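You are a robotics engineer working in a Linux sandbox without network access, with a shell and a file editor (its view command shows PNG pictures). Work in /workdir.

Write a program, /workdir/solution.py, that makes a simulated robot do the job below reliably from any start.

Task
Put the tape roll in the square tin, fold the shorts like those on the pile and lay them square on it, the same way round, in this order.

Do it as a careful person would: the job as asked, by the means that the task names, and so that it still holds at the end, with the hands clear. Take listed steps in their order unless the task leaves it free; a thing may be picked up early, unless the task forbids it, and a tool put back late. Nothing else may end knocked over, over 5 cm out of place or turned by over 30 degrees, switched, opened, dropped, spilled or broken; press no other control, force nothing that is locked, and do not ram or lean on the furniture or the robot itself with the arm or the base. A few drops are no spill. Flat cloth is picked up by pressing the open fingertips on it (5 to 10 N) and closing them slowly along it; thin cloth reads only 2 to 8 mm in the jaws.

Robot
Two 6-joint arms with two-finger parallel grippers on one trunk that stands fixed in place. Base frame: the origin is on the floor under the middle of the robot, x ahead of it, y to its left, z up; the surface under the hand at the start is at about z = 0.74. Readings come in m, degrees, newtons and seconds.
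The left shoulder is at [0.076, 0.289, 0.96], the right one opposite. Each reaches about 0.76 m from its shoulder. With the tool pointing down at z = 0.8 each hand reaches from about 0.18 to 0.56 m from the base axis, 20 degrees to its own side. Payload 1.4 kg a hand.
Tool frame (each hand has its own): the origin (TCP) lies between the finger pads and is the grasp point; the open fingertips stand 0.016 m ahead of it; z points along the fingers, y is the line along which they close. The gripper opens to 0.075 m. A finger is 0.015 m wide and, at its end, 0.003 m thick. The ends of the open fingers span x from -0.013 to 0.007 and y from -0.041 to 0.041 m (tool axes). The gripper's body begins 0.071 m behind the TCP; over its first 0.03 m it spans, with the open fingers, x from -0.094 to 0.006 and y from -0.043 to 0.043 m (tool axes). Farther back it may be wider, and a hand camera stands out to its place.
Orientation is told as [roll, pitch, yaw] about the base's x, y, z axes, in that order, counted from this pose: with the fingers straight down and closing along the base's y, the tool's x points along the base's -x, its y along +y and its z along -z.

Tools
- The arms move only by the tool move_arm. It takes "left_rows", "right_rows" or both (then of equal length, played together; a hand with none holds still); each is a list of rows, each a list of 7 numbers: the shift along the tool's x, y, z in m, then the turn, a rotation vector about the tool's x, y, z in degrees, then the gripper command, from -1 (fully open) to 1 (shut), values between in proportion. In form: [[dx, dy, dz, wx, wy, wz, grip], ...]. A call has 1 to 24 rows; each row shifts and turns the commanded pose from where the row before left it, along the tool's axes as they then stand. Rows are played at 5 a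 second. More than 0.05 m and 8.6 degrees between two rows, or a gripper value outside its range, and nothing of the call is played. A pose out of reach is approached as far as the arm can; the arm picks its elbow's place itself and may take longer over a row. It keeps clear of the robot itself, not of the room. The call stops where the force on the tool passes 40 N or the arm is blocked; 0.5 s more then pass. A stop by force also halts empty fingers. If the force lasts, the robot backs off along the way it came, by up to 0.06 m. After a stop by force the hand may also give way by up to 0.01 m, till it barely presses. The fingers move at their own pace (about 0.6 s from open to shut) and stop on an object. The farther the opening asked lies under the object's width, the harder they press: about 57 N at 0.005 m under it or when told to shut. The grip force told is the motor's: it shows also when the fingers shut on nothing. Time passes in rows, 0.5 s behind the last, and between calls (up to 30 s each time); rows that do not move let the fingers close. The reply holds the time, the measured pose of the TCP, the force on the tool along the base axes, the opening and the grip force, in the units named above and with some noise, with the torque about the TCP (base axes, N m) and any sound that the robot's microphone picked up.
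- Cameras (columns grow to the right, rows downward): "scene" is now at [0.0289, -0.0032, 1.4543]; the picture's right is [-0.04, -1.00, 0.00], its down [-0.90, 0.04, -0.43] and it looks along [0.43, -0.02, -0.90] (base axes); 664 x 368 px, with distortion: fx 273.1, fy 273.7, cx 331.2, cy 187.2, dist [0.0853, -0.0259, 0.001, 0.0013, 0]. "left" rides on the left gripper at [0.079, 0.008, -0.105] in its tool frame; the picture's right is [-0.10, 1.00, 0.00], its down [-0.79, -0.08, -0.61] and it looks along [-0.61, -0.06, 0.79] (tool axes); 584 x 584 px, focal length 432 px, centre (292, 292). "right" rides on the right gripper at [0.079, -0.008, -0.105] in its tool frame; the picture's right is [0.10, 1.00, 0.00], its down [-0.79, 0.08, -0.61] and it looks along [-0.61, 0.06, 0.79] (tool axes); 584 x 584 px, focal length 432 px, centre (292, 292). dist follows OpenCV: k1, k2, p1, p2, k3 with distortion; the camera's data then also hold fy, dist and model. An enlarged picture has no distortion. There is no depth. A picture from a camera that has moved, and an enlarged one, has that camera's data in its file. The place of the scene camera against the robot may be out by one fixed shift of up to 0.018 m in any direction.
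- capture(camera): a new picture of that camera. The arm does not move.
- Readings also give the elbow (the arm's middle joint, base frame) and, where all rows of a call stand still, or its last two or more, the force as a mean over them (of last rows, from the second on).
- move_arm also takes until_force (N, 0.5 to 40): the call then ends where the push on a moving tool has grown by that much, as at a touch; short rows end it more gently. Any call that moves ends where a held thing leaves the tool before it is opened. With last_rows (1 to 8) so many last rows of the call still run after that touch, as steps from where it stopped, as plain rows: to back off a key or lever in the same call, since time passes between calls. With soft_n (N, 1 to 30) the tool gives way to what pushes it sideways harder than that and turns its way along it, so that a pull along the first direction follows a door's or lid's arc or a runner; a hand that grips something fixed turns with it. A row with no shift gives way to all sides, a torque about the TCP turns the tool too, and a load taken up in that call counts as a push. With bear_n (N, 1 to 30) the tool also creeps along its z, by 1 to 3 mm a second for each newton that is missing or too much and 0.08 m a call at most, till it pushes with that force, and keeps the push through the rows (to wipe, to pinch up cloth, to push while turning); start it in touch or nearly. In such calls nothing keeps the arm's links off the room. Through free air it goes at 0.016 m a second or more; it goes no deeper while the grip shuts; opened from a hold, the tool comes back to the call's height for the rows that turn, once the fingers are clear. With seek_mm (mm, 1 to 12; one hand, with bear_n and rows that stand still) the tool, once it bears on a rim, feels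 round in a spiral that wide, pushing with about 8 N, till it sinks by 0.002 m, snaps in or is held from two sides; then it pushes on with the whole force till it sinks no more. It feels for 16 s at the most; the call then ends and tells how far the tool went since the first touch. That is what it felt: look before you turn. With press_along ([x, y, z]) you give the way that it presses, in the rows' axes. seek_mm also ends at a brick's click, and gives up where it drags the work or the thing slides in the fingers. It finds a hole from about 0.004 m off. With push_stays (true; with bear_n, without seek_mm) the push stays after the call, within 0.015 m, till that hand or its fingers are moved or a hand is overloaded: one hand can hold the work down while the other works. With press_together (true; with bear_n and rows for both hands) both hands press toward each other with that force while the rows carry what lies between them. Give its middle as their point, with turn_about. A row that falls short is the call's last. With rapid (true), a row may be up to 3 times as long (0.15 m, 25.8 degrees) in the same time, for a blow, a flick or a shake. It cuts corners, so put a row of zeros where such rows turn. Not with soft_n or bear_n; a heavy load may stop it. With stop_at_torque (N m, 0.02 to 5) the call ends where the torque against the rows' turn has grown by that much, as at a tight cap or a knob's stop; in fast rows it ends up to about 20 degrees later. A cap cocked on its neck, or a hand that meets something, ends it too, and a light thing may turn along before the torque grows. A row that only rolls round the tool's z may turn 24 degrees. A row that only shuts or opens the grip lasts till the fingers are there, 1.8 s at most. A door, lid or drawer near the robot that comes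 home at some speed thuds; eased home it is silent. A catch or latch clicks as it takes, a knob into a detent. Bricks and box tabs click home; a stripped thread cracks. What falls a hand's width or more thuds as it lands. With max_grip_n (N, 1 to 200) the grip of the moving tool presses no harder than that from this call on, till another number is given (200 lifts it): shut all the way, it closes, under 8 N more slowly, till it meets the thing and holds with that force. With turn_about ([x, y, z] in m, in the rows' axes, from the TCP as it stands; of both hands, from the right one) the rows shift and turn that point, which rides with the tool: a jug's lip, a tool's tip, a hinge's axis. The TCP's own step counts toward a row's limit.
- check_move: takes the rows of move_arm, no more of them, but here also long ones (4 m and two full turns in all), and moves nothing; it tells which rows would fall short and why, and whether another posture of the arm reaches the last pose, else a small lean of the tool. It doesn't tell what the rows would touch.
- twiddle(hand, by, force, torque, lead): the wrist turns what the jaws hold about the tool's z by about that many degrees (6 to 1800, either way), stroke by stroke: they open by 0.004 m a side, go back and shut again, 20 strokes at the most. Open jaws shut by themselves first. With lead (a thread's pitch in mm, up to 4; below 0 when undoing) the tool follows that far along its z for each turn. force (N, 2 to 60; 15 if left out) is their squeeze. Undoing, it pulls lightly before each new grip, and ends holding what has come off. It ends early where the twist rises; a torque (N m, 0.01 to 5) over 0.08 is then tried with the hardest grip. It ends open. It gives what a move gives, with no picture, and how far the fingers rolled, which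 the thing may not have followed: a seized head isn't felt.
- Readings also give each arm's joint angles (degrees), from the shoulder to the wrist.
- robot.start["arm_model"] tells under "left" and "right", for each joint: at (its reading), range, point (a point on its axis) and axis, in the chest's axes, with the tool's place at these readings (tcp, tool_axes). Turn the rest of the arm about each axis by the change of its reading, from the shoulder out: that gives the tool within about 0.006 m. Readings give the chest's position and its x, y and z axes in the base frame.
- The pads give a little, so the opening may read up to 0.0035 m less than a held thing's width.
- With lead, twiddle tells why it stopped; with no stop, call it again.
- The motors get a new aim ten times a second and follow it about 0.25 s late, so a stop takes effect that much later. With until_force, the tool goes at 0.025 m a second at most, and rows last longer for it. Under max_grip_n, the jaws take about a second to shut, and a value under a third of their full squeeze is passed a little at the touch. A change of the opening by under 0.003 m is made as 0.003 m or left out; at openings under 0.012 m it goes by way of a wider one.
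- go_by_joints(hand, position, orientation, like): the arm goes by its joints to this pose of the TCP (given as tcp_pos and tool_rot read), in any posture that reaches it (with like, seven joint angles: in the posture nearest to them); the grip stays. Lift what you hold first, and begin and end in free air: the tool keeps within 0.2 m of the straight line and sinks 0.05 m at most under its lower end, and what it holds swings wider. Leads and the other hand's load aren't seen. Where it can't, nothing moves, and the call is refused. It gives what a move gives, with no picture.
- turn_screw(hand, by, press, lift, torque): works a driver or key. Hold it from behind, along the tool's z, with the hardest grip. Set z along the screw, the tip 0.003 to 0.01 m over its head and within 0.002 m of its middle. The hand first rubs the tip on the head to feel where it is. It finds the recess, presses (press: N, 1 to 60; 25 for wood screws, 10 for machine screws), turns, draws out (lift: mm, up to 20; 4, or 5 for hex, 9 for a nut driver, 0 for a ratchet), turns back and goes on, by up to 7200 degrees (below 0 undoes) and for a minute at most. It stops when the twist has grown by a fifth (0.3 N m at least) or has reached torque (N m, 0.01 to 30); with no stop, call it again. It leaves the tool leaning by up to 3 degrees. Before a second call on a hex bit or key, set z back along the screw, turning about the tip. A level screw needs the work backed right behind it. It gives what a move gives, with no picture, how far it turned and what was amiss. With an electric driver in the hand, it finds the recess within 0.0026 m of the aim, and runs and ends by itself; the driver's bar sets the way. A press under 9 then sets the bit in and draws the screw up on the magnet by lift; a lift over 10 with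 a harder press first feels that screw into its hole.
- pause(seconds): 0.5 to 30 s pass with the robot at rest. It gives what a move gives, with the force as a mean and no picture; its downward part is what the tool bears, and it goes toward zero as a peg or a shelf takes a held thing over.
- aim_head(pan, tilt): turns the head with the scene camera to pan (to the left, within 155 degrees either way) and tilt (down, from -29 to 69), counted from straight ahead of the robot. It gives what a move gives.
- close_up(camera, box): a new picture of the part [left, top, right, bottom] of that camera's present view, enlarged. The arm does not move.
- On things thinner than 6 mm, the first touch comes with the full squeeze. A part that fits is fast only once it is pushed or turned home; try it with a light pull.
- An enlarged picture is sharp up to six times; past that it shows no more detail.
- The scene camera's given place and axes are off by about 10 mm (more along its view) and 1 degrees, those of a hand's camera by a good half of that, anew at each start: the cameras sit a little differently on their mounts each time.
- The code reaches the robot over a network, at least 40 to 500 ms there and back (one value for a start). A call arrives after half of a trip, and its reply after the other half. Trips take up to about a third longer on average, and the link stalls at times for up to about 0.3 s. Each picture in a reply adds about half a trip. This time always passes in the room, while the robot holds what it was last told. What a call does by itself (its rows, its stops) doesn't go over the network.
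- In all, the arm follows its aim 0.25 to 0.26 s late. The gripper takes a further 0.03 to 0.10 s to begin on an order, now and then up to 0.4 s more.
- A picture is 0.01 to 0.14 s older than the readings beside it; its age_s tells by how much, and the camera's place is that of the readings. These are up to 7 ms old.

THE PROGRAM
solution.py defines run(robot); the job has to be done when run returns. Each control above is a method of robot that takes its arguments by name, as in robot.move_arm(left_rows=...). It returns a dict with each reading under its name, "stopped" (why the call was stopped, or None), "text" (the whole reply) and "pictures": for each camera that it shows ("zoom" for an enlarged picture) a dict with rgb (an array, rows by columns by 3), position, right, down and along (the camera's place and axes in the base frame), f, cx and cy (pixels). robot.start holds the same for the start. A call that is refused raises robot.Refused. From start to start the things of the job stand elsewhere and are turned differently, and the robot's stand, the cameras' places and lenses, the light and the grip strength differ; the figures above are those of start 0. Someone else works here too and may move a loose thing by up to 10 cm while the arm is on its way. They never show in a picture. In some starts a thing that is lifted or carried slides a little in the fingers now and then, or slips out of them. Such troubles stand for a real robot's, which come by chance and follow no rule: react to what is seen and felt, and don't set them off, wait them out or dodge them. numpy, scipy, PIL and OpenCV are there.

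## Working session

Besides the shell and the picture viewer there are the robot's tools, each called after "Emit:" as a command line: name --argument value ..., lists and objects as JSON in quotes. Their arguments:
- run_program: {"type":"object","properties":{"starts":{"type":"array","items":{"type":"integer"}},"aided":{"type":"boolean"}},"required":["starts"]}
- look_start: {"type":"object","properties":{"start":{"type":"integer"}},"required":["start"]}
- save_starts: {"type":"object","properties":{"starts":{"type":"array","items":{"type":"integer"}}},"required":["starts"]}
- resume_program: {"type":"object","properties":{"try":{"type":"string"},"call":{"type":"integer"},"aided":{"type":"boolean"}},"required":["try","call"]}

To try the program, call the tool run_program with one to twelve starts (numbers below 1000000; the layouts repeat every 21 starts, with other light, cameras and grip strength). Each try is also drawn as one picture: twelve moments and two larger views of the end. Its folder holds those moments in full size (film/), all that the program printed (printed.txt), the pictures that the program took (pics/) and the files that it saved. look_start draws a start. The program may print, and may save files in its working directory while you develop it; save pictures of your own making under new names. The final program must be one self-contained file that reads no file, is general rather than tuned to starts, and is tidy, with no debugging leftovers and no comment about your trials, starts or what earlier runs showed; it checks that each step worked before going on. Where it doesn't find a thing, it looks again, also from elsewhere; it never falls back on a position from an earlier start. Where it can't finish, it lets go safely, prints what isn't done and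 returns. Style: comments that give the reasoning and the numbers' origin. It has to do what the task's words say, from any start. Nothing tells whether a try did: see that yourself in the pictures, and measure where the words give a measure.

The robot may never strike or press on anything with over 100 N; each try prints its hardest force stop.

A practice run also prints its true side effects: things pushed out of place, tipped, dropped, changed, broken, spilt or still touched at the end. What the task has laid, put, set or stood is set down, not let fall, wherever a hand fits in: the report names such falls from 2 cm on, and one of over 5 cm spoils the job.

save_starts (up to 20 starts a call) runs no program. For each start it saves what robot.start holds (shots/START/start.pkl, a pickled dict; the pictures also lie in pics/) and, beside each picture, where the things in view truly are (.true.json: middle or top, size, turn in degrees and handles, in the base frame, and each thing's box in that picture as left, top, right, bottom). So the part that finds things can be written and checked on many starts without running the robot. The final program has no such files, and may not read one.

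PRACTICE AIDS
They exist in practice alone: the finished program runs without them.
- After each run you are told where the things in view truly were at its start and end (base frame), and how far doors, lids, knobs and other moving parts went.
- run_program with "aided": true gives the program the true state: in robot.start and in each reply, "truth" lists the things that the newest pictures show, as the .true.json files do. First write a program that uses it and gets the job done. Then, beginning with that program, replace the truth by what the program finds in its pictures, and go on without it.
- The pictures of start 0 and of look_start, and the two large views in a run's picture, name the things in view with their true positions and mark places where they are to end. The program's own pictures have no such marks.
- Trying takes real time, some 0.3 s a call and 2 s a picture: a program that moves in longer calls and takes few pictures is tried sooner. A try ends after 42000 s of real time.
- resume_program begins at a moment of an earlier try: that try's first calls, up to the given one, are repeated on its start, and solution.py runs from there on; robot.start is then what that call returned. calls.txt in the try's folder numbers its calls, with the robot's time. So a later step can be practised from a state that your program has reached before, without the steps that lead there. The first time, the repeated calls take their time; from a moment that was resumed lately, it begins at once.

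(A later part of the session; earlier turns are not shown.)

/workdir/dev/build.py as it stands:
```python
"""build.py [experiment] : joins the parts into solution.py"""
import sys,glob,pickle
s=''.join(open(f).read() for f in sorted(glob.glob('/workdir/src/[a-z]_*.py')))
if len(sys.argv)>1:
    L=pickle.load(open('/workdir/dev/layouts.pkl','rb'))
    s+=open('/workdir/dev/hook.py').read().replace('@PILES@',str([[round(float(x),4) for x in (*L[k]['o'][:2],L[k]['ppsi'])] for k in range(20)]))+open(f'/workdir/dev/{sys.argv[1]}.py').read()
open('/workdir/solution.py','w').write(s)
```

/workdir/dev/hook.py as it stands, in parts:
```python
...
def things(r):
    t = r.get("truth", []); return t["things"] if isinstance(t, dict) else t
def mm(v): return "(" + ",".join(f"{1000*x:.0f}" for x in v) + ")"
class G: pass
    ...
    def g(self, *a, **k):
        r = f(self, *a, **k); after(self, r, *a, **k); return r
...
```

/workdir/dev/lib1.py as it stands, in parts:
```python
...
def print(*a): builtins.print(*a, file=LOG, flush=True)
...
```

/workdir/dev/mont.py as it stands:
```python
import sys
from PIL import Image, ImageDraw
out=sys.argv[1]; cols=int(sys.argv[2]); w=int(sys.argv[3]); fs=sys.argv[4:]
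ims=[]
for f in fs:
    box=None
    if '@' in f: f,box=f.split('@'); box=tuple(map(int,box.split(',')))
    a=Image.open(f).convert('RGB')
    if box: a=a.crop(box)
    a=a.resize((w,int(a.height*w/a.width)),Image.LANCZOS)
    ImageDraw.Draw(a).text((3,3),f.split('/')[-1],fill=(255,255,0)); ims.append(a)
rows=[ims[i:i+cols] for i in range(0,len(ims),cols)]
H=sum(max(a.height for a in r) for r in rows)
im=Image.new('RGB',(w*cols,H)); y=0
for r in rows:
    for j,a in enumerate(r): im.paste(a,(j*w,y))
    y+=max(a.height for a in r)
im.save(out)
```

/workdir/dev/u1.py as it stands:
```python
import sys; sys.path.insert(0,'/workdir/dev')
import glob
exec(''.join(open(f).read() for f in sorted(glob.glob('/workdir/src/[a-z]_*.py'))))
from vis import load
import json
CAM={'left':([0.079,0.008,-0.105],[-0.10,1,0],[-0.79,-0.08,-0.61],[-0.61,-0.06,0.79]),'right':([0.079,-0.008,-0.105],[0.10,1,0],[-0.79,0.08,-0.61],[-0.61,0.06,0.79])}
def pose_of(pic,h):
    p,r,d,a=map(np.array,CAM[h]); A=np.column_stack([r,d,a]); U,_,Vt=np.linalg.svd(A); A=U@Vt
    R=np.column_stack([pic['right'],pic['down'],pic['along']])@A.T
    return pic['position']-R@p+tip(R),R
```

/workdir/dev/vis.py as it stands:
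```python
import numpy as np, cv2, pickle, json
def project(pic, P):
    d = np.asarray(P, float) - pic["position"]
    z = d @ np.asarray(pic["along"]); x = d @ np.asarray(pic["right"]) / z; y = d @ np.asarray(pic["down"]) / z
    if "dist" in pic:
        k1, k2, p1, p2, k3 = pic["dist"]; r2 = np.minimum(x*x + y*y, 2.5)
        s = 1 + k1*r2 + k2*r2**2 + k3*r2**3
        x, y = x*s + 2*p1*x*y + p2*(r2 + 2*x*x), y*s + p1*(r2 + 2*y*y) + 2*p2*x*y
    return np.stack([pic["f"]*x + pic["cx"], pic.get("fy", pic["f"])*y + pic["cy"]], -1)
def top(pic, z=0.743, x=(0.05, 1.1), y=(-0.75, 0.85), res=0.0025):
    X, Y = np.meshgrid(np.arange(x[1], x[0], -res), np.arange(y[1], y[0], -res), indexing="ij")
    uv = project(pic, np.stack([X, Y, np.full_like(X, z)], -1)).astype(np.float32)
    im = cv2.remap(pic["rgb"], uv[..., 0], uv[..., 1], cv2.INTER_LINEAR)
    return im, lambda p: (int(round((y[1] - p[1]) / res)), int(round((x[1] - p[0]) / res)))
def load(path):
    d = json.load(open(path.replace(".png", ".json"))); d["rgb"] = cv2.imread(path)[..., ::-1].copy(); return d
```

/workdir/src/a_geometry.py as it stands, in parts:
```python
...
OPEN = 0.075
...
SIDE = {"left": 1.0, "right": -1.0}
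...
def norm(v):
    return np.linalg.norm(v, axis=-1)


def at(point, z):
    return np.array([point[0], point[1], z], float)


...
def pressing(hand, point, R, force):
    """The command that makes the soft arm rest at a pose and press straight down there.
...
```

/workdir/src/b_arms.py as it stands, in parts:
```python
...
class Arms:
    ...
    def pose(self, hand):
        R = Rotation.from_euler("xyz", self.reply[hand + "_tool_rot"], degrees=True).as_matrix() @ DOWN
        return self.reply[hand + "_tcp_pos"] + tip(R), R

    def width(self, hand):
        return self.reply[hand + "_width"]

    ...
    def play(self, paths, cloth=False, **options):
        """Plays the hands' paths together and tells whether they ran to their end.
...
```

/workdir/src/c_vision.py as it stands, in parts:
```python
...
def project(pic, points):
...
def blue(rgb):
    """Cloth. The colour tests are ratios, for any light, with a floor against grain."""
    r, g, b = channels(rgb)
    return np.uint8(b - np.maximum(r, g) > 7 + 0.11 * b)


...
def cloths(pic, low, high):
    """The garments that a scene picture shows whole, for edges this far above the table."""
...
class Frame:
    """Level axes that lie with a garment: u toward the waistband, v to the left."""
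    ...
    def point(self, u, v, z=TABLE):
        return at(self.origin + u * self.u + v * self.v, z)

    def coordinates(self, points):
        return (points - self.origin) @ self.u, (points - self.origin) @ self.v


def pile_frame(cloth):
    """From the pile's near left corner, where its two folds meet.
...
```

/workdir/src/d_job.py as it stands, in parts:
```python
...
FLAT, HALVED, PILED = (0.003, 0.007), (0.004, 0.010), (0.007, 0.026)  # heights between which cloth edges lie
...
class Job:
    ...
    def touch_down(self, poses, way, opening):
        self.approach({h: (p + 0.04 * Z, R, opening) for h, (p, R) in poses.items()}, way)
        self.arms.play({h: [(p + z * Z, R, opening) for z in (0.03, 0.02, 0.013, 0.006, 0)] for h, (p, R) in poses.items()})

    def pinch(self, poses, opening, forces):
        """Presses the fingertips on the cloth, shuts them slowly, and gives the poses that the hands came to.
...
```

```bash
cd /workdir && ls runs/024_start148/pics runs/025_start164/pics | grep png | tr '\n' ' '; python dev/mont.py m0.png 4 380 $(ls runs/024_start148/pics/*.png | tail -4) $(ls runs/025_start164/pics/*.png | tail -4)
```

```text
105_zoom.png 106_left.png 107_right.png 109_zoom.png 110_left.png 111_right.png 113_zoom.png 097_zoom.png 098_left.png 099_right.png 101_zoom.png 102_left.png 103_right.png 106_zoom.png 
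```

View /workdir/m0.png

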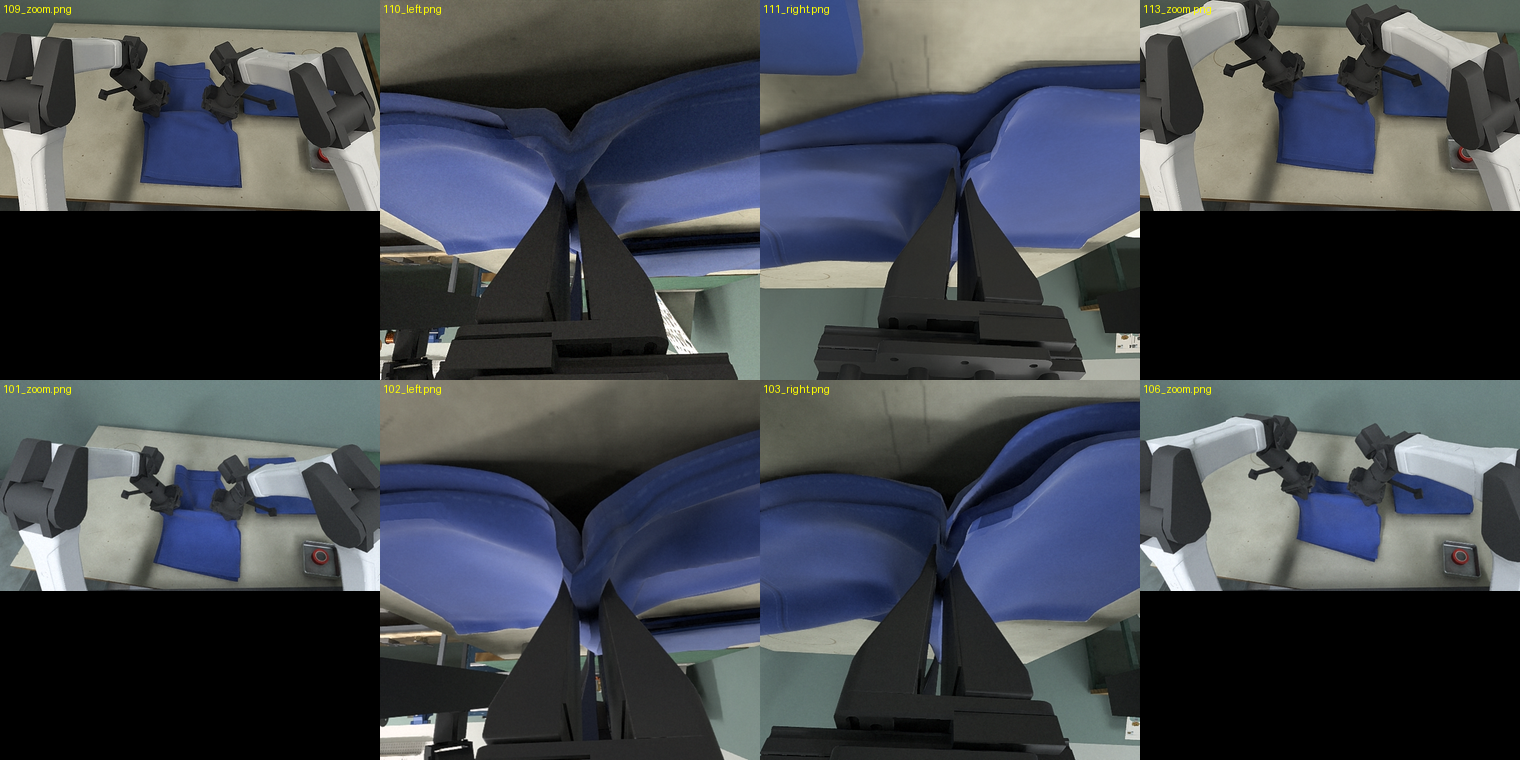

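```bash
cd /workdir && for f in runs/01[4-9]_*/log.txt runs/02[01]_*/log.txt; do if grep -qE "r w=[345]\.|l w=[345]\..* r w=" $f; then echo $f; grep -E " r w=|^end|^laid|lifted|landed" $f | sed -E 's/ r=\[[^]]*\] F=\[[^]]*\]//g' | cut -c1-170; fi; done | head -70
```

```text
runs/018_start66/log.txt
  pinch l w=8.6 d=(-3,-3,-1) r w=4.3 d=(5,2,2)
  landed 0.150 HL(26.8,-20.6,0.6) HR(29.1,-21.0,0.2) WR(23.3,-18.7,3.4) WL(27.4,-15.4,1.1) N(14.7,-2.5,3.3) top 0.838 0.18 w (66,43)
laid L HL(16.9,-26.9,3.3) HR(20.8,-26.7,3.3) WR(18.5,-20.1,3.4) WL(24.7,-18.1,4.8) N(14.9,-2.5,3.3) top 0.821 0.27 w (62,43)
  landed 0.150 HL(11.6,-25.8,4.7) HR(8.9,-25.1,4.5) WR(3.8,-16.2,5.2) WL(7.5,-17.1,3.4) N(8.1,1.8,4.1) top 0.837 0.19 w (51,43)
laid B HL(10.0,-26.6,4.0) HR(8.1,-25.6,3.4) WR(3.4,-16.5,3.4) WL(7.5,-17.1,3.3) N(8.0,1.8,3.7) top 0.822 0.2 w (51,43)
  landed 0.150 HL(20.0,-24.5,3.6) HR(22.9,-24.7,2.7) WR(32.5,-17.3,0.1) WL(33.3,-17.3,1.2) N(32.7,1.4,0.8) top 0.833 0.24 w (51,43)
laid C HL(16.0,-26.2,3.3) HR(20.5,-25.7,3.4) WR(27.2,-19.2,2.9) WL(25.3,-19.3,4.9) N(27.0,-0.7,4.8) top 0.805 0.31 w (51,43)
  landed 0.190 HL(27.8,-23.4,0.2) HR(32.4,-23.1,0.1) WR(27.1,-18.3,2.5) WL(33.8,-15.9,0.1) N(22.5,-1.4,3.3) top 0.831 0.2 w (51,43)
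end HL(16.5,-26.5,3.3) HR(20.5,-26.2,3.4) WR(26.5,-18.9,3.5) WL(24.2,-19.0,5.9) N(22.9,-0.9,3.6) top 0.821 0.3 w (749,749)
runs/018_start69/log.txt
  pinch l w=3.4 d=(-1,-1,-4) r w=4.4 d=(-4,-0,0)
  landed 0.110 HL(9.4,-23.6,4.5) HR(-8.9,0.2,1.7) WR(-8.7,-3.0,1.3) WL(2.7,-17.8,3.5) N(0.9,-6.8,3.3) top 0.854 0.24 w (31,31)
laid B HL(7.4,-24.6,3.7) HR(-10.1,-0.2,0.7) WR(-8.7,-3.2,1.0) WL(2.7,-17.8,3.3) N(0.9,-6.8,3.3) top 0.834 0.22 w (31,31)
  landed 0.110 HL(15.7,-20.1,3.3) HR(8.1,0.9,3.3) WR(10.1,-1.5,4.1) WL(25.1,-15.9,3.3) N(23.6,-3.8,3.3) top 0.846 0.25 w (31,31)
laid C HL(14.4,-21.7,3.3) HR(7.4,0.8,3.1) WR(9.9,-1.6,3.9) WL(23.5,-17.1,4.3) N(23.2,-1.9,5.7) top 0.831 0.33 w (31,31)
  landed 0.110 HL(19.5,-19.6,3.3) HR(6.7,1.5,3.9) WR(6.4,-0.7,4.3) WL(24.1,-15.8,3.3) N(17.0,-3.9,3.3) top 0.843 0.23 w (31,31)
laid A HL(15.7,-23.2,3.4) HR(5.8,1.0,3.2) WR(6.1,-1.1,4.0) WL(22.4,-17.4,4.3) N(17.3,-3.7,3.4) top 0.831 0.3 w (31,31)
  landed 0.145 HL(22.2,-20.4,3.4) HR(7.3,2.6,4.4) WR(6.8,-0.0,5.3) WL(21.1,-18.2,3.4) N(14.8,-4.6,3.3) top 0.842 0.2 w (31,31)
end HL(15.6,-23.4,3.4) HR(5.7,2.3,2.6) WR(5.8,-0.4,4.1) WL(21.0,-18.1,3.5) N(14.8,-4.5,3.3) top 0.832 0.3 w (746,746)
runs/018_start72/log.txt
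  pinch l w=4.0 d=(15,-7,3) r w=3.7 d=(4,3,2)
  landed 0.150 HL(18.2,-25.3,3.9) HR(-6.7,-2.2,0.1) WR(13.9,2.6,0.5) WL(19.2,-28.6,3.9) N(7.6,-14.3,3.5) top 0.844 0.29 w (37,36)
laid C HL(15.0,-26.7,3.6) HR(-7.1,-2.5,0.2) WR(13.7,2.8,0.8) WL(17.4,-28.2,3.7) N(6.0,-13.9,3.3) top 0.834 0.29 w (38,36)
  landed 0.150 HL(16.7,-25.8,4.2) HR(-7.2,-2.6,0.2) WR(13.4,2.1,1.7) WL(18.4,-27.0,3.6) N(5.3,-14.9,3.6) top 0.834 0.3 w (37,36)
laid A HL(14.0,-25.7,3.8) HR(-7.2,-2.6,0.2) WR(13.0,2.4,1.8) WL(17.3,-27.3,3.7) N(4.7,-14.7,3.3) top 0.837 0.28 w (39,36)
  landed 0.150 HL(22.0,-23.7,3.8) HR(-7.2,-2.7,0.2) WR(12.6,1.8,1.8) WL(19.3,-29.8,3.9) N(7.5,-15.3,3.4) top 0.836 0.31 w (37,36)
laid L HL(14.5,-26.4,5.1) HR(-7.2,-2.7,0.2) WR(12.4,2.1,2.0) WL(16.3,-30.2,3.9) N(5.8,-14.9,3.5) top 0.841 0.31 w (39,36)
  landed 0.200 HL(24.8,-24.5,1.5) HR(-5.8,-2.5,0.2) WR(12.3,1.8,1.4) WL(21.3,-29.7,0.8) N(11.6,-15.1,3.4) top 0.839 0.32 w (37,36)
end HL(16.1,-27.5,3.4) HR(-6.1,-2.3,0.1) WR(12.5,2.1,1.9) WL(19.9,-30.1,3.4) N(9.4,-14.7,3.3) top 0.831 0.34 w (750,750)
runs/019_start88/log.txt
  pinch l w=4.5 d=(-20,-1,-1) r w=8.0 d=(-1,2,-3)
  landed 0.120 HL(15.2,-26.8,3.3) HR(21.6,-26.6,3.3) WR(33.3,-19.4,0.2) WL(32.5,-19.7,1.9) N(31.0,-0.7,0.9) top 0.839 0.27 w (65,65)
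laid U HL(12.8,-27.6,3.4) HR(17.6,-26.6,3.8) WR(28.0,-19.9,3.3) WL(24.0,-20.7,5.6) N(25.5,-2.1,5.8) top 0.824 0.31 w (47,65)
  landed 0.120 HL(23.6,-23.8,3.2) HR(27.5,-22.2,0.8) WR(32.7,-14.9,0.1) WL(35.9,-13.8,4.4) N(29.3,3.0,0.4) top 0.84 0.26 w (47,65)
laid L HL(14.8,-26.7,3.3) HR(19.0,-25.7,3.6) WR(28.6,-17.8,2.2) WL(24.1,-20.0,5.8) N(25.0,-1.1,5.7) top 0.823 0.31 w (47,65)
  landed 0.160 HL(23.2,-25.4,3.2) HR(16.8,-11.0,3.4) WR(19.8,0.5,3.0) WL(36.1,-19.6,1.6) N(34.0,0.0,0.4) top 0.838 0.3 w (45,65)
end HL(14.3,-26.6,3.4) HR(16.3,-11.0,3.3) WR(19.7,0.5,2.7) WL(23.9,-21.0,5.5) N(24.8,-1.6,5.5) top 0.809 0.35 w (750,750)
runs/019_start90/log.txt
  pinch l w=3.4 d=(-16,-0,-3) r w=7.5 d=(2,3,1)
  landed 0.120 HL(9.0,-20.9,3.3) HR(11.5,-20.4,3.3) WR(32.4,-12.4,0.1) WL(32.3,-13.0,1.5) N(29.8,5.9,1.0) top 0.833 0.26 w (39,43)
laid D HL(5.7,-20.8,3.3) HR(8.9,-21.0,3.3) WR(29.8,-14.0,2.9) WL(27.0,-15.5,5.2) N(27.0,3.2,5.3) top 0.815 0.33 w (39,43)
  landed 0.120 HL(14.1,-19.8,3.3) HR(17.3,-19.0,3.3) WR(18.7,-14.0,3.6) WL(28.3,-10.7,1.6) N(27.0,-2.4,3.0) top 0.836 0.21 w (39,43)
laid C HL(8.3,-21.1,3.3) HR(14.1,-21.6,3.3) WR(18.0,-15.1,3.4) WL(26.6,-14.2,4.3) N(25.3,-1.1,4.3) top 0.82 0.29 w (39,43)
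  landed 0.140 HL(11.6,-20.7,3.3) HR(17.3,-20.6,3.3) WR(23.2,-14.3,3.6) WL(34.8,-13.6,0.9) N(31.5,-1.0,0.1) top 0.828 0.25 w (39,43)
end HL(7.4,-21.1,3.3) HR(13.9,-21.4,3.3) WR(18.4,-13.3,3.6) WL(27.2,-14.8,2.7) N(27.2,1.3,2.8) top 0.807 0.32 w (750,750)
runs/019_start96/log.txt
  pinch l w=5.2 d=(-0,-4,-1) r w=5.8 d=(0,1,-1)
  landed 0.080 HL(10.9,-24.6,3.3) HR(14.6,-27.2,3.3) WR(28.5,-16.7,2.6) WL(28.5,-14.4,4.9) N(25.5,2.3,2.3) top 0.83 0.26 w (67,52)
laid U HL(10.9,-24.6,3.3) HR(14.6,-27.2,3.4) WR(26.4,-16.6,3.7) WL(24.5,-14.6,5.6) N(22.5,2.9,4.1) top 0.81 0.3 w (67,52)
  landed 0.080 HL(14.5,-24.3,3.3) HR(18.4,-25.6,3.3) WR(28.2,-13.9,3.4) WL(27.5,-11.3,5.0) N(22.3,3.6,0.1) top 0.834 0.22 w (67,52)
laid L HL(13.0,-24.6,3.3) HR(16.9,-26.2,3.4) WR(26.4,-15.0,3.7) WL(24.3,-13.7,5.5) N(21.2,4.0,3.0) top 0.812 0.3 w (67,52)
  landed 0.080 HL(11.6,-24.6,3.3) HR(16.0,-26.6,3.4) WR(28.1,-16.2,3.2) WL(27.8,-14.2,5.1) N(25.2,2.5,1.4) top 0.83 0.25 w (67,52)
end HL(11.1,-24.8,3.3) HR(15.9,-26.6,3.4) WR(26.5,-15.7,3.7) WL(24.6,-14.1,5.6) N(22.0,3.6,2.9) top 0.811 0.3 w (748,751)
runs/019_start97/log.txt
  pinch l w=8.7 d=(-3,-4,3) r w=3.6 d=(18,9,8)
  pinch r w=4.9 d=(13,4,3)
  pinch r w=2.0 d=(15,4,0)
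  landed 0.120 HL(13.8,-20.3,3.4) HR(6.0,-12.7,3.9) WR(13.1,-6.2,3.3) WL(19.5,-12.3,3.3) N(27.8,1.0,0.1) top 0.838 0.18 w (66,20)
laid C HL(12.1,-20.6,4.0) HR(5.8,-12.7,3.3) WR(13.1,-6.3,3.3) WL(18.8,-12.5,3.3) N(22.8,4.5,3.9) top 0.822 0.25 w (66,20)
  landed 0.120 HL(22.0,-20.9,3.9) HR(13.1,-11.7,3.3) WR(23.2,-7.6,3.4) WL(33.5,-15.3,0.6) N(32.4,3.4,2.3) top 0.823 0.25 w (66,20)
laid U HL(19.5,-21.1,3.3) HR(10.8,-11.8,3.3) WR(20.6,-7.3,3.4) WL(25.9,-14.7,2.9) N(24.9,3.1,3.2) top 0.815 0.28 w (66,20)
  landed 0.220 HL(30.3,-22.2,0.1) HR(26.2,-11.4,0.2) WR(44.7,-11.3,-0.8) WL(41.4,-17.6,0.8) N(41.7,1.4,2.3) top 0.824 0.26 w (65,20)
end HL(21.0,-22.7,0.1) HR(17.4,-10.9,0.1) WR(29.7,-9.3,0.1) WL(26.3,-15.6,0.8) N(25.4,3.0,2.0) top 0.807 0.3 w (750,748)
runs/021_start117/log.txt
  pinch l w=4.9 d=(4,-2,-1) r w=6.2 d=(-2,1,0)
  lifted (57,55)
landed 0.065 HL(11.7,-23.4,3.3) HR(12.8,-26.0,3.4) WR(25.7,-19.3,3.5) WL(25.0,-20.1,4.7) N(23.4,-0.7,4.3) top 0.893 0.21 w (57,53)
end HL(11.6,-23.3,3.4) HR(13.1,-25.8,3.4) WR(25.3,-19.4,3.6) WL(24.1,-19.8,5.0) N(23.3,-0.6,4.4) top 0.838 0.26 w (748,748)
runs/021_start118/log.txt
```

Emit:
resume_program --try "023_start163" --call 85 --aided true

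```text
start 163: the program ran to its end; ended at 135 s after 10 calls; force stops 0; side effects: ws shorts is still touched; picture: runs/026_start163/film.png
truly, at the start (base frame, m): tape roll middle [0.304, -0.264, 0.749], turned 5.0 degrees; tin top [0.284, -0.401, 0.744], turned -94.0 degrees; blue work shorts middle [0.449, 0.148, 0.743], its own corners (two of the hem, then the upper outer ends) [[0.236, 0.483, 0.747], [0.188, -0.15, 0.746], [0.675, -0.068, 0.747], [0.704, 0.324, 0.751]], the middle of its top edge [0.69, 0.13, 0.742], 100% lying open; square tin middle [0.284, -0.401, 0.755], turned -94.0 degrees; folded work shorts middle [0.541, -0.319, 0.764], turned -93.0 degrees; folded work shorts middle [0.532, -0.333, 0.748], turned -96.0 degrees
truly, at the end (base frame, m): tape roll middle [0.282, -0.403, 0.753], turned 1.0 degrees; tin top [0.284, -0.401, 0.744], turned -94.0 degrees; blue work shorts middle [0.413, 0.007, 0.796], its own corners (two of the hem, then the upper outer ends) [[0.262, -0.132, 0.757], [0.254, -0.132, 0.742], [0.578, -0.064, 0.744], [0.555, -0.075, 0.751]], the middle of its top edge [0.592, 0.111, 0.763], 30% lying open; folded work shorts middle [0.541, -0.319, 0.764], turned -93.0 degrees; folded work shorts middle [0.532, -0.333, 0.748], turned -96.0 degrees; square tin middle [0.284, -0.401, 0.755], turned -94.0 degrees
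pinched w (82,44) top 42.0 low 46.4 z (27,3,4,13)
5 w (82,44) top 41.1 low 45.2 z (23,2,4,12)
15 w (82,43) top 29.9 low 33.1 z (17,2,4,11)
```

Emit:
resume_program --try "023_start161" --call 77 --aided true

```text
start 161: the program ran to its end; ended at 133 s after 10 calls; force stops 0; side effects: ws shorts is still touched; picture: runs/027_start161/film.png
truly, at the start (base frame, m): tape roll middle [0.359, -0.195, 0.749], turned -102.0 degrees; tin top [0.397, -0.326, 0.744], turned -90.0 degrees; blue work shorts middle [0.52, 0.234, 0.743], its own corners (two of the hem, then the upper outer ends) [[0.282, 0.551, 0.747], [0.282, -0.083, 0.746], [0.762, 0.035, 0.747], [0.761, 0.428, 0.751]], the middle of its top edge [0.762, 0.234, 0.742], 100% lying open; square tin middle [0.397, -0.326, 0.755], turned -90.0 degrees
truly, at the end (base frame, m): tape roll middle [0.397, -0.326, 0.753], turned -111.0 degrees; blue work shorts middle [0.504, 0.09, 0.783], its own corners (two of the hem, then the upper outer ends) [[0.36, -0.077, 0.759], [0.361, -0.085, 0.742], [0.684, 0.04, 0.745], [0.657, 0.027, 0.753]], the middle of its top edge [0.686, 0.211, 0.763], 33% lying open; folded work shorts middle [0.636, -0.265, 0.764], turned -80.0 degrees; folded work shorts middle [0.633, -0.272, 0.748], turned -82.0 degrees; square tin middle [0.397, -0.326, 0.755], turned -90.0 degrees
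pinched w (35,77) top 42.2 low 46.8 z (37,8,5,15)
5 w (35,75) top 41.9 low 46.0 z (30,7,6,16)
15 w (35,74) top 31.5 low 34.7 z (19,2,5,13)
```

```bash
cd /workdir && python dev/mont.py m0.png 4 300 $(for d in 024_start148 025_start164 026_start163 027_start161; do ls runs/$d/pics/*_[lr]*.png; done)
```

```text
(no output)
```

View /workdir/m0.png

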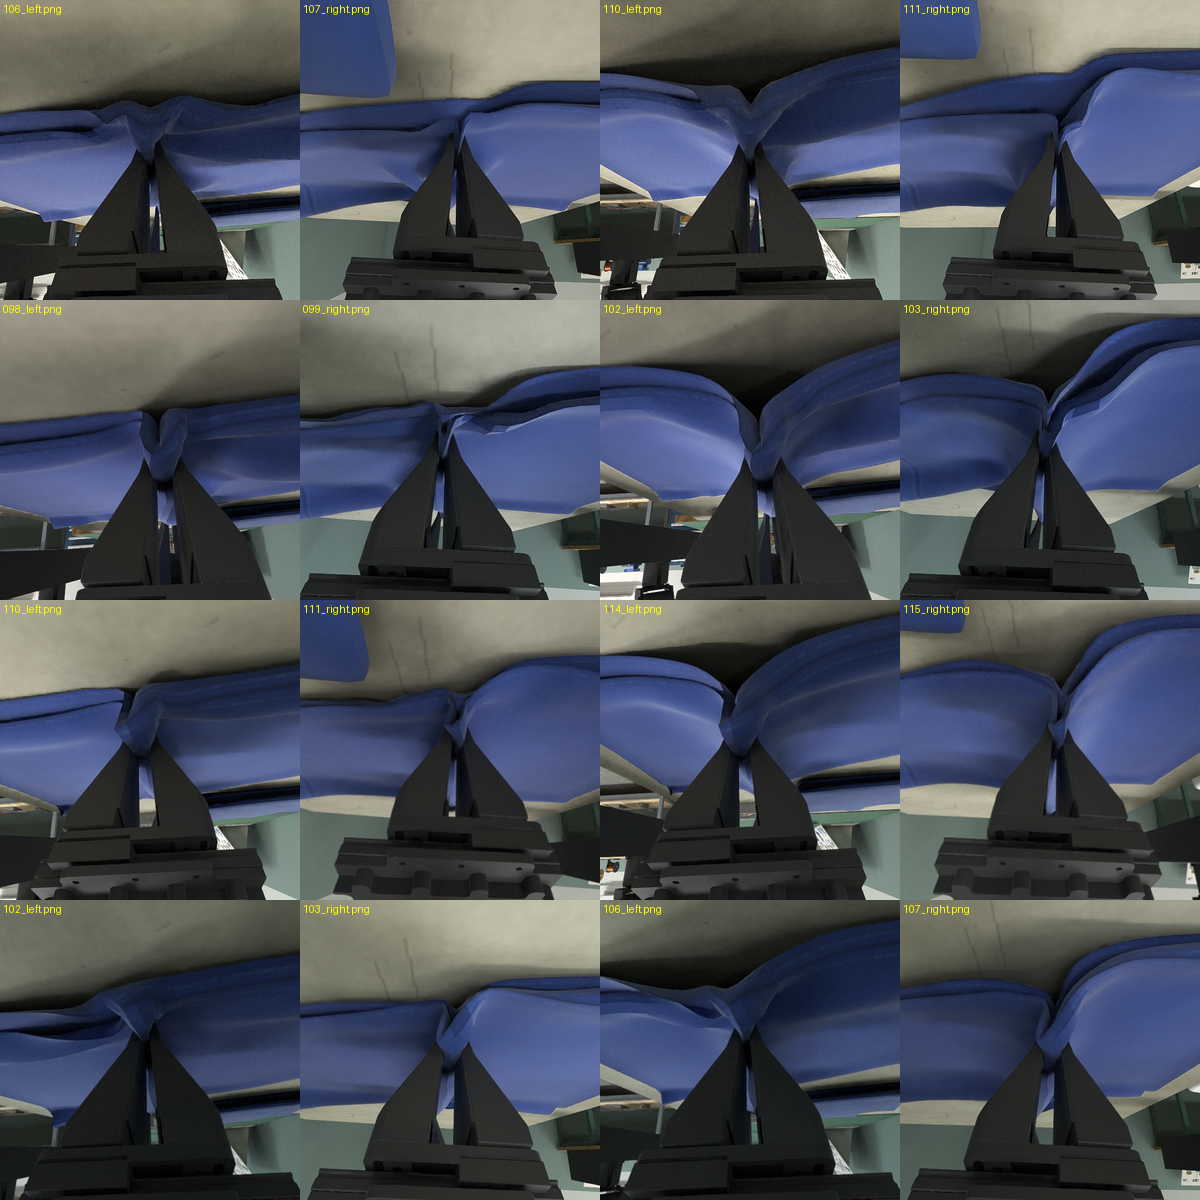

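```bash
cd /workdir && cat > dev/e8.py <<'EOF'
def state(tag, a):
    r = G.robot.close_up(camera="scene", box=[150, 50, 450, 270])
    t = [t for t in things(r) if t["name"] == "blue work shorts"][0]; C = np.array(t["own_corners"])
    print(tag, "w", mm([a.width(h) * 10 for h in SIDE]), "top", round(100 * norm(C[0] - C[3]), 1), "low", round(100 * norm(C[1] - C[2]), 1), mm(C[:, 0]))
setup = lambda robot: None
def run(robot):
    G.robot = robot; j = Job(robot); a = j.arms
    P = {h: a.pose(h) for h in SIDE}; v = at(P["left"][0] - P["right"][0], 0); v /= norm(v); u = np.cross(v, Z)
    now = P; F = {"left": 22, "right": 26}
    for du, dv in ((0.01, 0), (-0.01, 0), (0, 0.012), (0, -0.008), (0, 0)):
        a.play({h: [(*pressing(h, p, R, f), s * OPEN) for f, s in ((5, 0), (10, 0), (10, .2), (10, .4), (10, .6), (10, .8), (10, 1), (10, 1), (0, 1))] + [(p + 0.04 * Z, R, OPEN)] for h, (p, R) in now.items()}, cloth=True)
        state("  flat", a)
        now = {h: (p + du * u - SIDE[h] * dv * v, R) for h, (p, R) in P.items()}
        j.touch_down(now, 0.03 * v - 0.04 * Z, OPEN); j.pinch(now, OPEN, F); state(f"{du} {dv}", a)
EOF
python dev/build.py e8
```

```text
(no output)
```

Emit:
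resume_program --try "023_start148" --call 83 --aided true

```text
start 148: the program ran to its end; ended at 215 s after 49 calls; force stops 0; side effects: ws shorts is still touched; picture: runs/028_start148/film.png
truly, at the start (base frame, m): tape roll middle [0.308, -0.116, 0.749], turned 5.0 degrees; tin top [0.36, -0.309, 0.744], turned -92.0 degrees; blue work shorts middle [0.507, 0.245, 0.743], its own corners (two of the hem, then the upper outer ends) [[0.283, 0.572, 0.747], [0.255, -0.061, 0.746], [0.74, 0.036, 0.747], [0.756, 0.429, 0.751]], the middle of its top edge [0.749, 0.234, 0.742], 100% lying open; square tin middle [0.36, -0.309, 0.755], turned -92.0 degrees; folded work shorts middle [0.621, -0.23, 0.764], turned -90.0 degrees; folded work shorts middle [0.614, -0.242, 0.748], turned -93.0 degrees
truly, at the end (base frame, m): tape roll middle [0.361, -0.31, 0.753], turned -6.0 degrees; tin top [0.36, -0.309, 0.744], turned -92.0 degrees; blue work shorts middle [0.478, 0.099, 0.75], its own corners (two of the hem, then the upper outer ends) [[0.314, -0.049, 0.775], [0.302, -0.073, 0.747], [0.695, 0.065, 0.747], [0.639, 0.022, 0.75]], the middle of its top edge [0.652, 0.204, 0.781], 39% lying open; folded work shorts middle [0.621, -0.23, 0.764], turned -90.0 degrees; folded work shorts middle [0.614, -0.242, 0.748], turned -93.0 degrees; square tin middle [0.36, -0.309, 0.755], turned -92.0 degrees
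  flat w (750,744) top 43.8 low 48.2 (261,262,731,690)
0.01 0 w (68,74) top 41.3 low 47.6 (273,262,723,676)
  flat w (750,747) top 42.1 low 48.1 (270,261,727,681)
-0.01 0 w (90,90) top 36.8 low 44.2 (306,291,717,668)
  flat w (747,750) top 40.0 low 45.9 (278,276,718,669)
0 0.012 w (84,65) top 35.4 low 44.1 (307,293,715,655)
  flat w (750,750) top 37.8 low 45.1 (290,284,715,658)
0 -0.008 w (81,71) top 34.2 low 42.0 (304,293,696,640)
  flat w (750,750) top 35.8 low 42.4 (296,291,697,645)
0 0 w (81,77) top 33.3 low 41.7 (314,302,695,639)
```

```bash
cd /workdir && python dev/mont.py m0.png 4 380 $(for s in 162 164 154; do ls runs/023_start$s/pics/*zoom.png;  ls runs/023_start$s/pics/*left.png | tail -1; done)
```

```text
(no output)
```

View /workdir/m0.png

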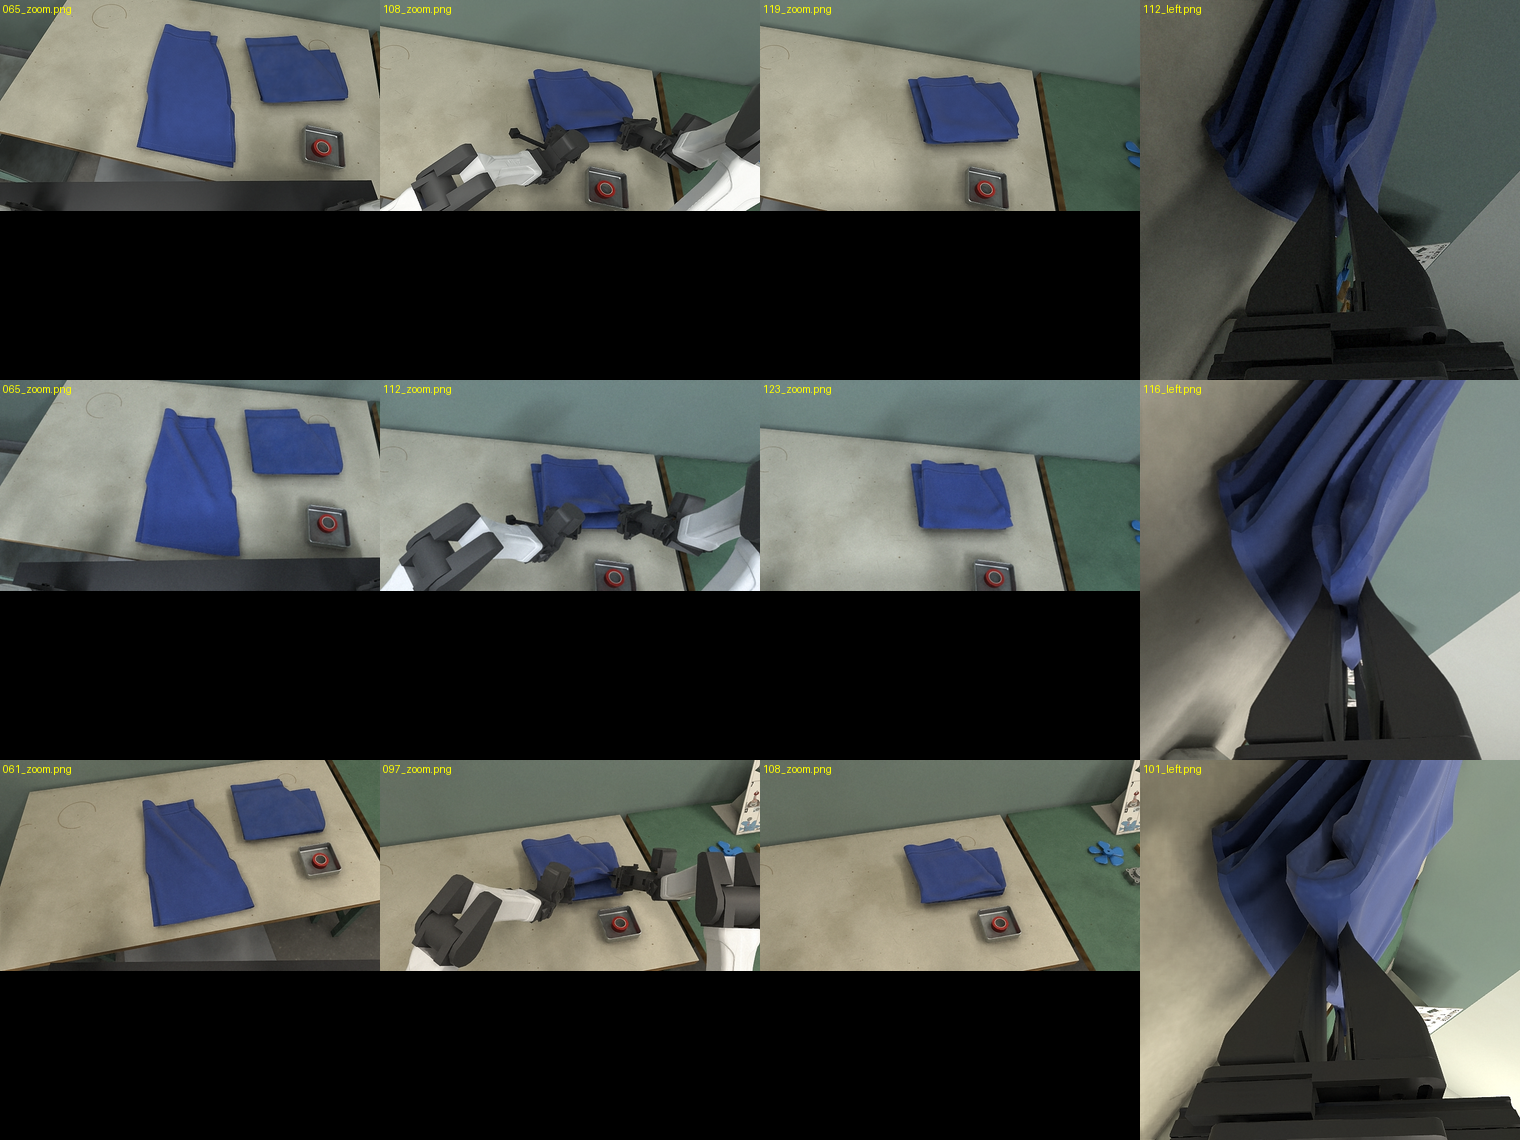

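```bash
cd /workdir && cat > dev/mid.py <<'EOF'
exec(open('/workdir/dev/u1.py').read())
import pickle
L=pickle.load(open('dev/layouts.pkl','rb'))
for k in (0,1,6,9,13,15,16,17):
    T=[t for t in json.load(open(f'shots/{k}/pics/000_scene.true.json'))['things'] if 'folded' in t['name']]
    f=Frame(None,L[k]['o'],L[k]['ppsi'])
    print(k,[(np.round(f.coordinates(at(t['centre'],0)),3),t['size'],round(t['yaw']+90-f.heading,1)) for t in T])
for d in sorted(glob.glob('runs/02[23]_start*')):
    k=int(d.split('start')[1])%21; f=Frame(None,L[k]['o'],L[k]['ppsi'])
    first=load(sorted(glob.glob(d+'/pics/*scene.png'))[1]); g=pile_frame(min(cloths(first,*PILED),key=lambda c:c.area)); a,b=g.coordinates(g.cloth.outline)
    print(d[5:],np.round(f.coordinates(g.origin),3),round(g.heading-f.heading,1),np.round([a.min(),a.max(),b.min(),b.max(),b[a>0.25].min()],3),end=' | ')
EOF
python dev/mid.py; python dev/piles.py 023 -2 4 0.0013
```

```text
0 [(array([ 0.13 , -0.148]), [0.317, 0.278, 0.016], np.float64(-0.7)), (array([ 0.123, -0.158]), [0.317, 0.278, 0.016], np.float64(-2.7))]
1 [(array([ 0.13, -0.15]), [0.317, 0.278, 0.016], np.float64(-0.4))]
6 [(array([ 0.131, -0.149]), [0.317, 0.278, 0.016], np.float64(0.4)), (array([ 0.127, -0.153]), [0.317, 0.278, 0.016], np.float64(-2.6))]
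9 [(array([ 0.134, -0.151]), [0.317, 0.278, 0.016], np.float64(-0.1)), (array([ 0.129, -0.155]), [0.317, 0.278, 0.016], np.float64(-2.1))]
13 [(array([ 0.133, -0.149]), [0.317, 0.278, 0.016], np.float64(0.5)), (array([ 0.127, -0.151]), [0.317, 0.278, 0.016], np.float64(-2.5))]
15 [(array([ 0.131, -0.146]), [0.317, 0.278, 0.016], np.float64(0.5)), (array([ 0.123, -0.147]), [0.317, 0.278, 0.016], np.float64(-2.5))]
16 [(array([ 0.132, -0.152]), [0.317, 0.278, 0.016], np.float64(0.2)), (array([ 0.124, -0.167]), [0.317, 0.278, 0.016], np.float64(-2.8))]
17 [(array([ 0.131, -0.15 ]), [0.317, 0.278, 0.016], np.float64(-0.1)), (array([ 0.127, -0.157]), [0.317, 0.278, 0.016], np.float64(-3.1))]
022_start130 [0.004 0.003] 0.8 [-0.007  0.266 -0.304  0.001 -0.192] | 022_start131 [0.012 0.01 ] -0.3 [-0.004  0.266 -0.305  0.001 -0.194] | 022_start132 [0.006 0.01 ] 0.8 [-0.005  0.258 -0.289  0.001 -0.177] | 022_start133 [-0.001  0.012] 0.4 [-0.006  0.253 -0.288  0.001 -0.018] | 022_start135 [-0.005  0.005] -0.8 [-0.003  0.263 -0.292  0.002 -0.181] | 022_start136 [ 0.005 -0.014] -0.7 [-0.005  0.26  -0.294  0.001 -0.184] | 022_start137 [-0.018  0.007] 0.4 [-0.007  0.254 -0.289  0.001 -0.169] | 022_start138 [-0.003  0.003] 1.1 [-0.005  0.257 -0.299  0.001 -0.184] | 022_start139 [0.017 0.01 ] 1.0 [-0.004  0.257 -0.283  0.001 -0.173] | 022_start140 [0.001 0.011] -0.0 [-0.005  0.262 -0.289  0.001 -0.18 ] | 022_start143 [-0.006 -0.002] -1.4 [-0.007  0.258 -0.291  0.003 -0.181] | 022_start144 [-0.001  0.013] 0.3 [-0.005  0.256 -0.288  0.001 -0.175] | 023_start147 [0.025 0.   ] 0.1 [-0.006  0.269 -0.296  0.001 -0.186] | 023_start148 [0.017 0.003] -1.0 [-0.006  0.257 -0.294  0.001 -0.185] | 023_start153 [-0.012  0.003] 0.8 [-0.006  0.251 -0.283  0.001 -0.014] | 023_start154 [-0.004  0.003] 0.7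 [-0.004  0.257 -0.297  0.001 -0.184] | 023_start156 [0.004 0.011] 1.1 [-0.004  0.262 -0.29   0.001 -0.179] | 023_start159 [-0.001  0.019] 0.7 [-0.007  0.266 -0.308  0.001 -0.193] | 023_start160 [-0.002  0.004] -0.6 [-0.004  0.26  -0.289  0.001 -0.179] | 023_start161 [-0.009  0.015] -0.1 [-0.005  0.253 -0.282  0.002 -0.022] | 023_start162 [0.018 0.004] 0.1 [-0.005  0.269 -0.292  0.001 -0.183] | 023_start163 [-0.022  0.011] 0.7 [-0.006  0.253 -0.287  0.001 -0.018] | 023_start164 [-0.008  0.001] 1.0 [-0.006  0.265 -0.298  0.001 -0.189] | Traceback (most recent call last):
  File "/workdir/dev/mid.py", line 11, in <module>
    print(d[5:],np.round(f.coordinates(g.origin),3),round(g.heading-f.heading,1),np.round([a.min(),a.max(),b.min(),b.max(),b[a>0.25].min()],3),end=' | ')
                                                                                                                           ~~~~~~~~~~~~~^^
    return umr_minimum(a, axis, None, out, keepdims, initial, where)
ValueError: zero-size array to reduction operation minimum which has no identity
```

View /workdir/m0.png

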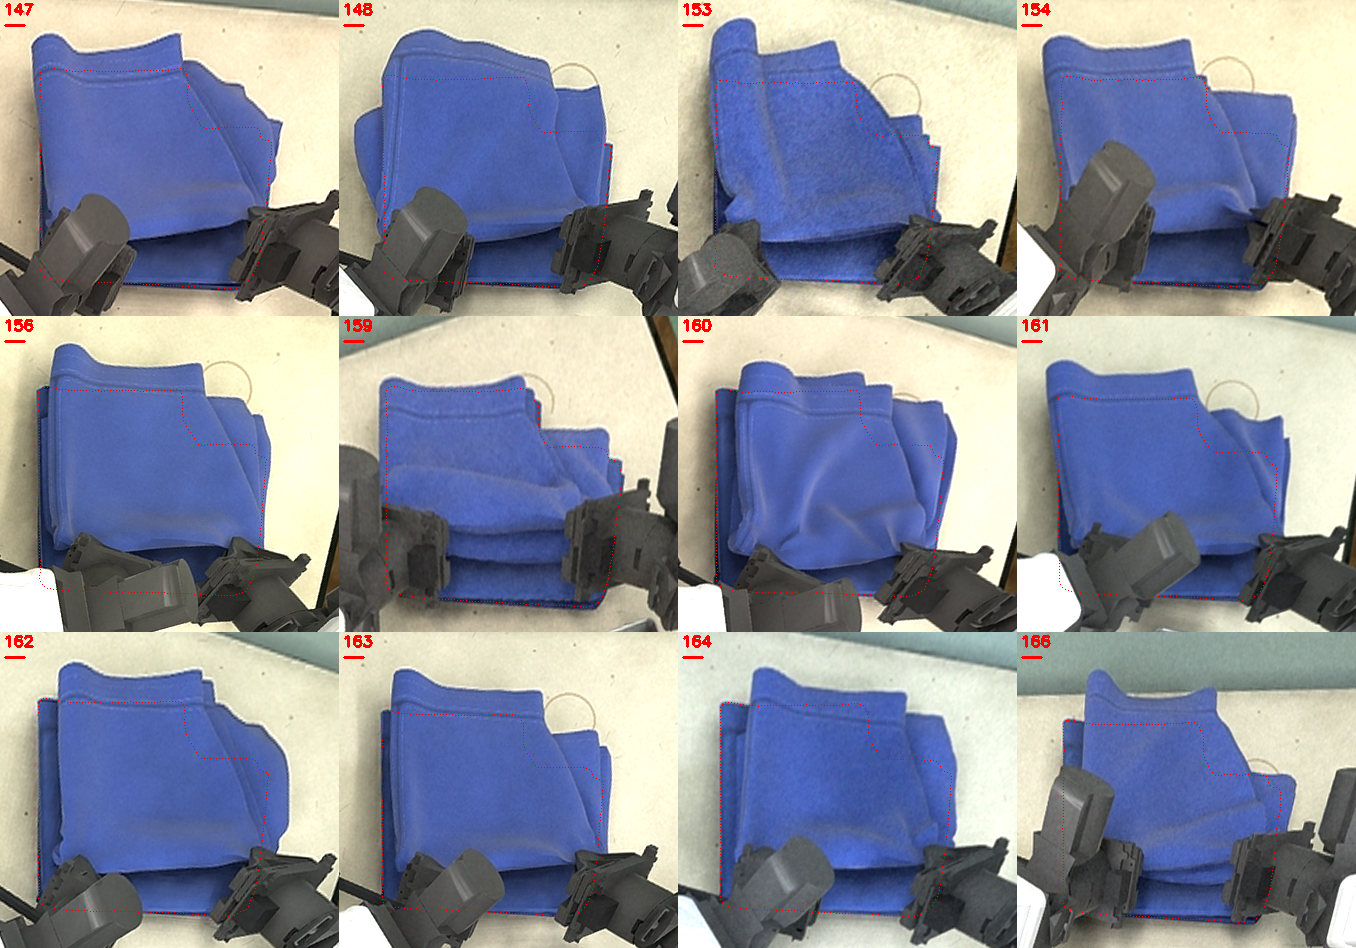

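```bash
cd /workdir && python - <<'EOF'
import json
j=json.load(open('shots/0/pics/000_scene.true.json'))
print({k:v for k,v in j.items() if k!='things'})
for t in j['things']:
    if 'shorts' in t['name']: print(t)
EOF
cat > dev/m2.py <<'EOF'
exec(open('/workdir/dev/u1.py').read())
import pickle
L=pickle.load(open('dev/layouts.pkl','rb')); ims=[]
for s in sys.argv[2:]:
    d=f'runs/{sys.argv[1]}_start{s}'; zs=sorted(glob.glob(d+'/pics/*zoom.png'))
    first=load(sorted(glob.glob(d+'/pics/*scene.png'))[1]); f=pile_frame(min(cloths(first,*PILED),key=lambda c:c.area))
    for z,h in ((zs[0],0.764),(zs[-1],0.778)):
        res=0.0008; B,A=np.meshgrid(np.arange(0.04,-0.35,-res),np.arange(0.32,-0.04,-res)); W=f.point(0,0,h)+A[...,None]*f.u+B[...,None]*f.v
        pic=load(z); im=cv2.remap(pic['rgb'],np.float32(project(pic,W)),None,cv2.INTER_CUBIC); m=blue(im)>0; im=np.clip((im*(170/np.median(im[...,2][m]))-40)*1.5,0,255).astype(np.uint8)
        cv2.rectangle(im,(int((0.04-0.003)/res),int((0.32-0.27)/res)),(int((0.04+0.314)/res),int((0.32+0.008)/res)),(255,0,0),1); ims.append(im)
cv2.imwrite('m0.png',np.vstack([np.hstack(ims[i::2]) for i in (0,1)])[...,::-1])
EOF
python dev/m2.py 023 162 164 163
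```

```text
{'time_s': 0.0}
{'name': 'blue work shorts', 'centre': [0.534, 0.186, 0.743], 'corners': [[0.784, 0.368, 0.751], [0.312, 0.514, 0.747], [0.281, -0.119, 0.746], [0.765, -0.025, 0.747]], 'top_z': 0.758, 'own_corners': [[0.312, 0.514, 0.747], [0.281, -0.119, 0.746], [0.765, -0.025, 0.747], [0.784, 0.368, 0.751]], 'lies_open': 1.0, 'neck': [0.776, 0.174, 0.742], 'box': [133, 84, 364, 220]}
{'name': 'folded work shorts', 'centre': [0.675, -0.322, 0.764], 'size': [0.317, 0.278, 0.016], 'yaw': -88.0, 'tilt': 0, 'foot_top_z': [0.756, 0.772], 'box': [360, 71, 465, 137]}
{'name': 'folded work shorts', 'centre': [0.669, -0.332, 0.748], 'size': [0.317, 0.278, 0.016], 'yaw': -90.0, 'tilt': 0, 'foot_top_z': [0.737, 0.758], 'box': [398, 131, 461, 137]}
```

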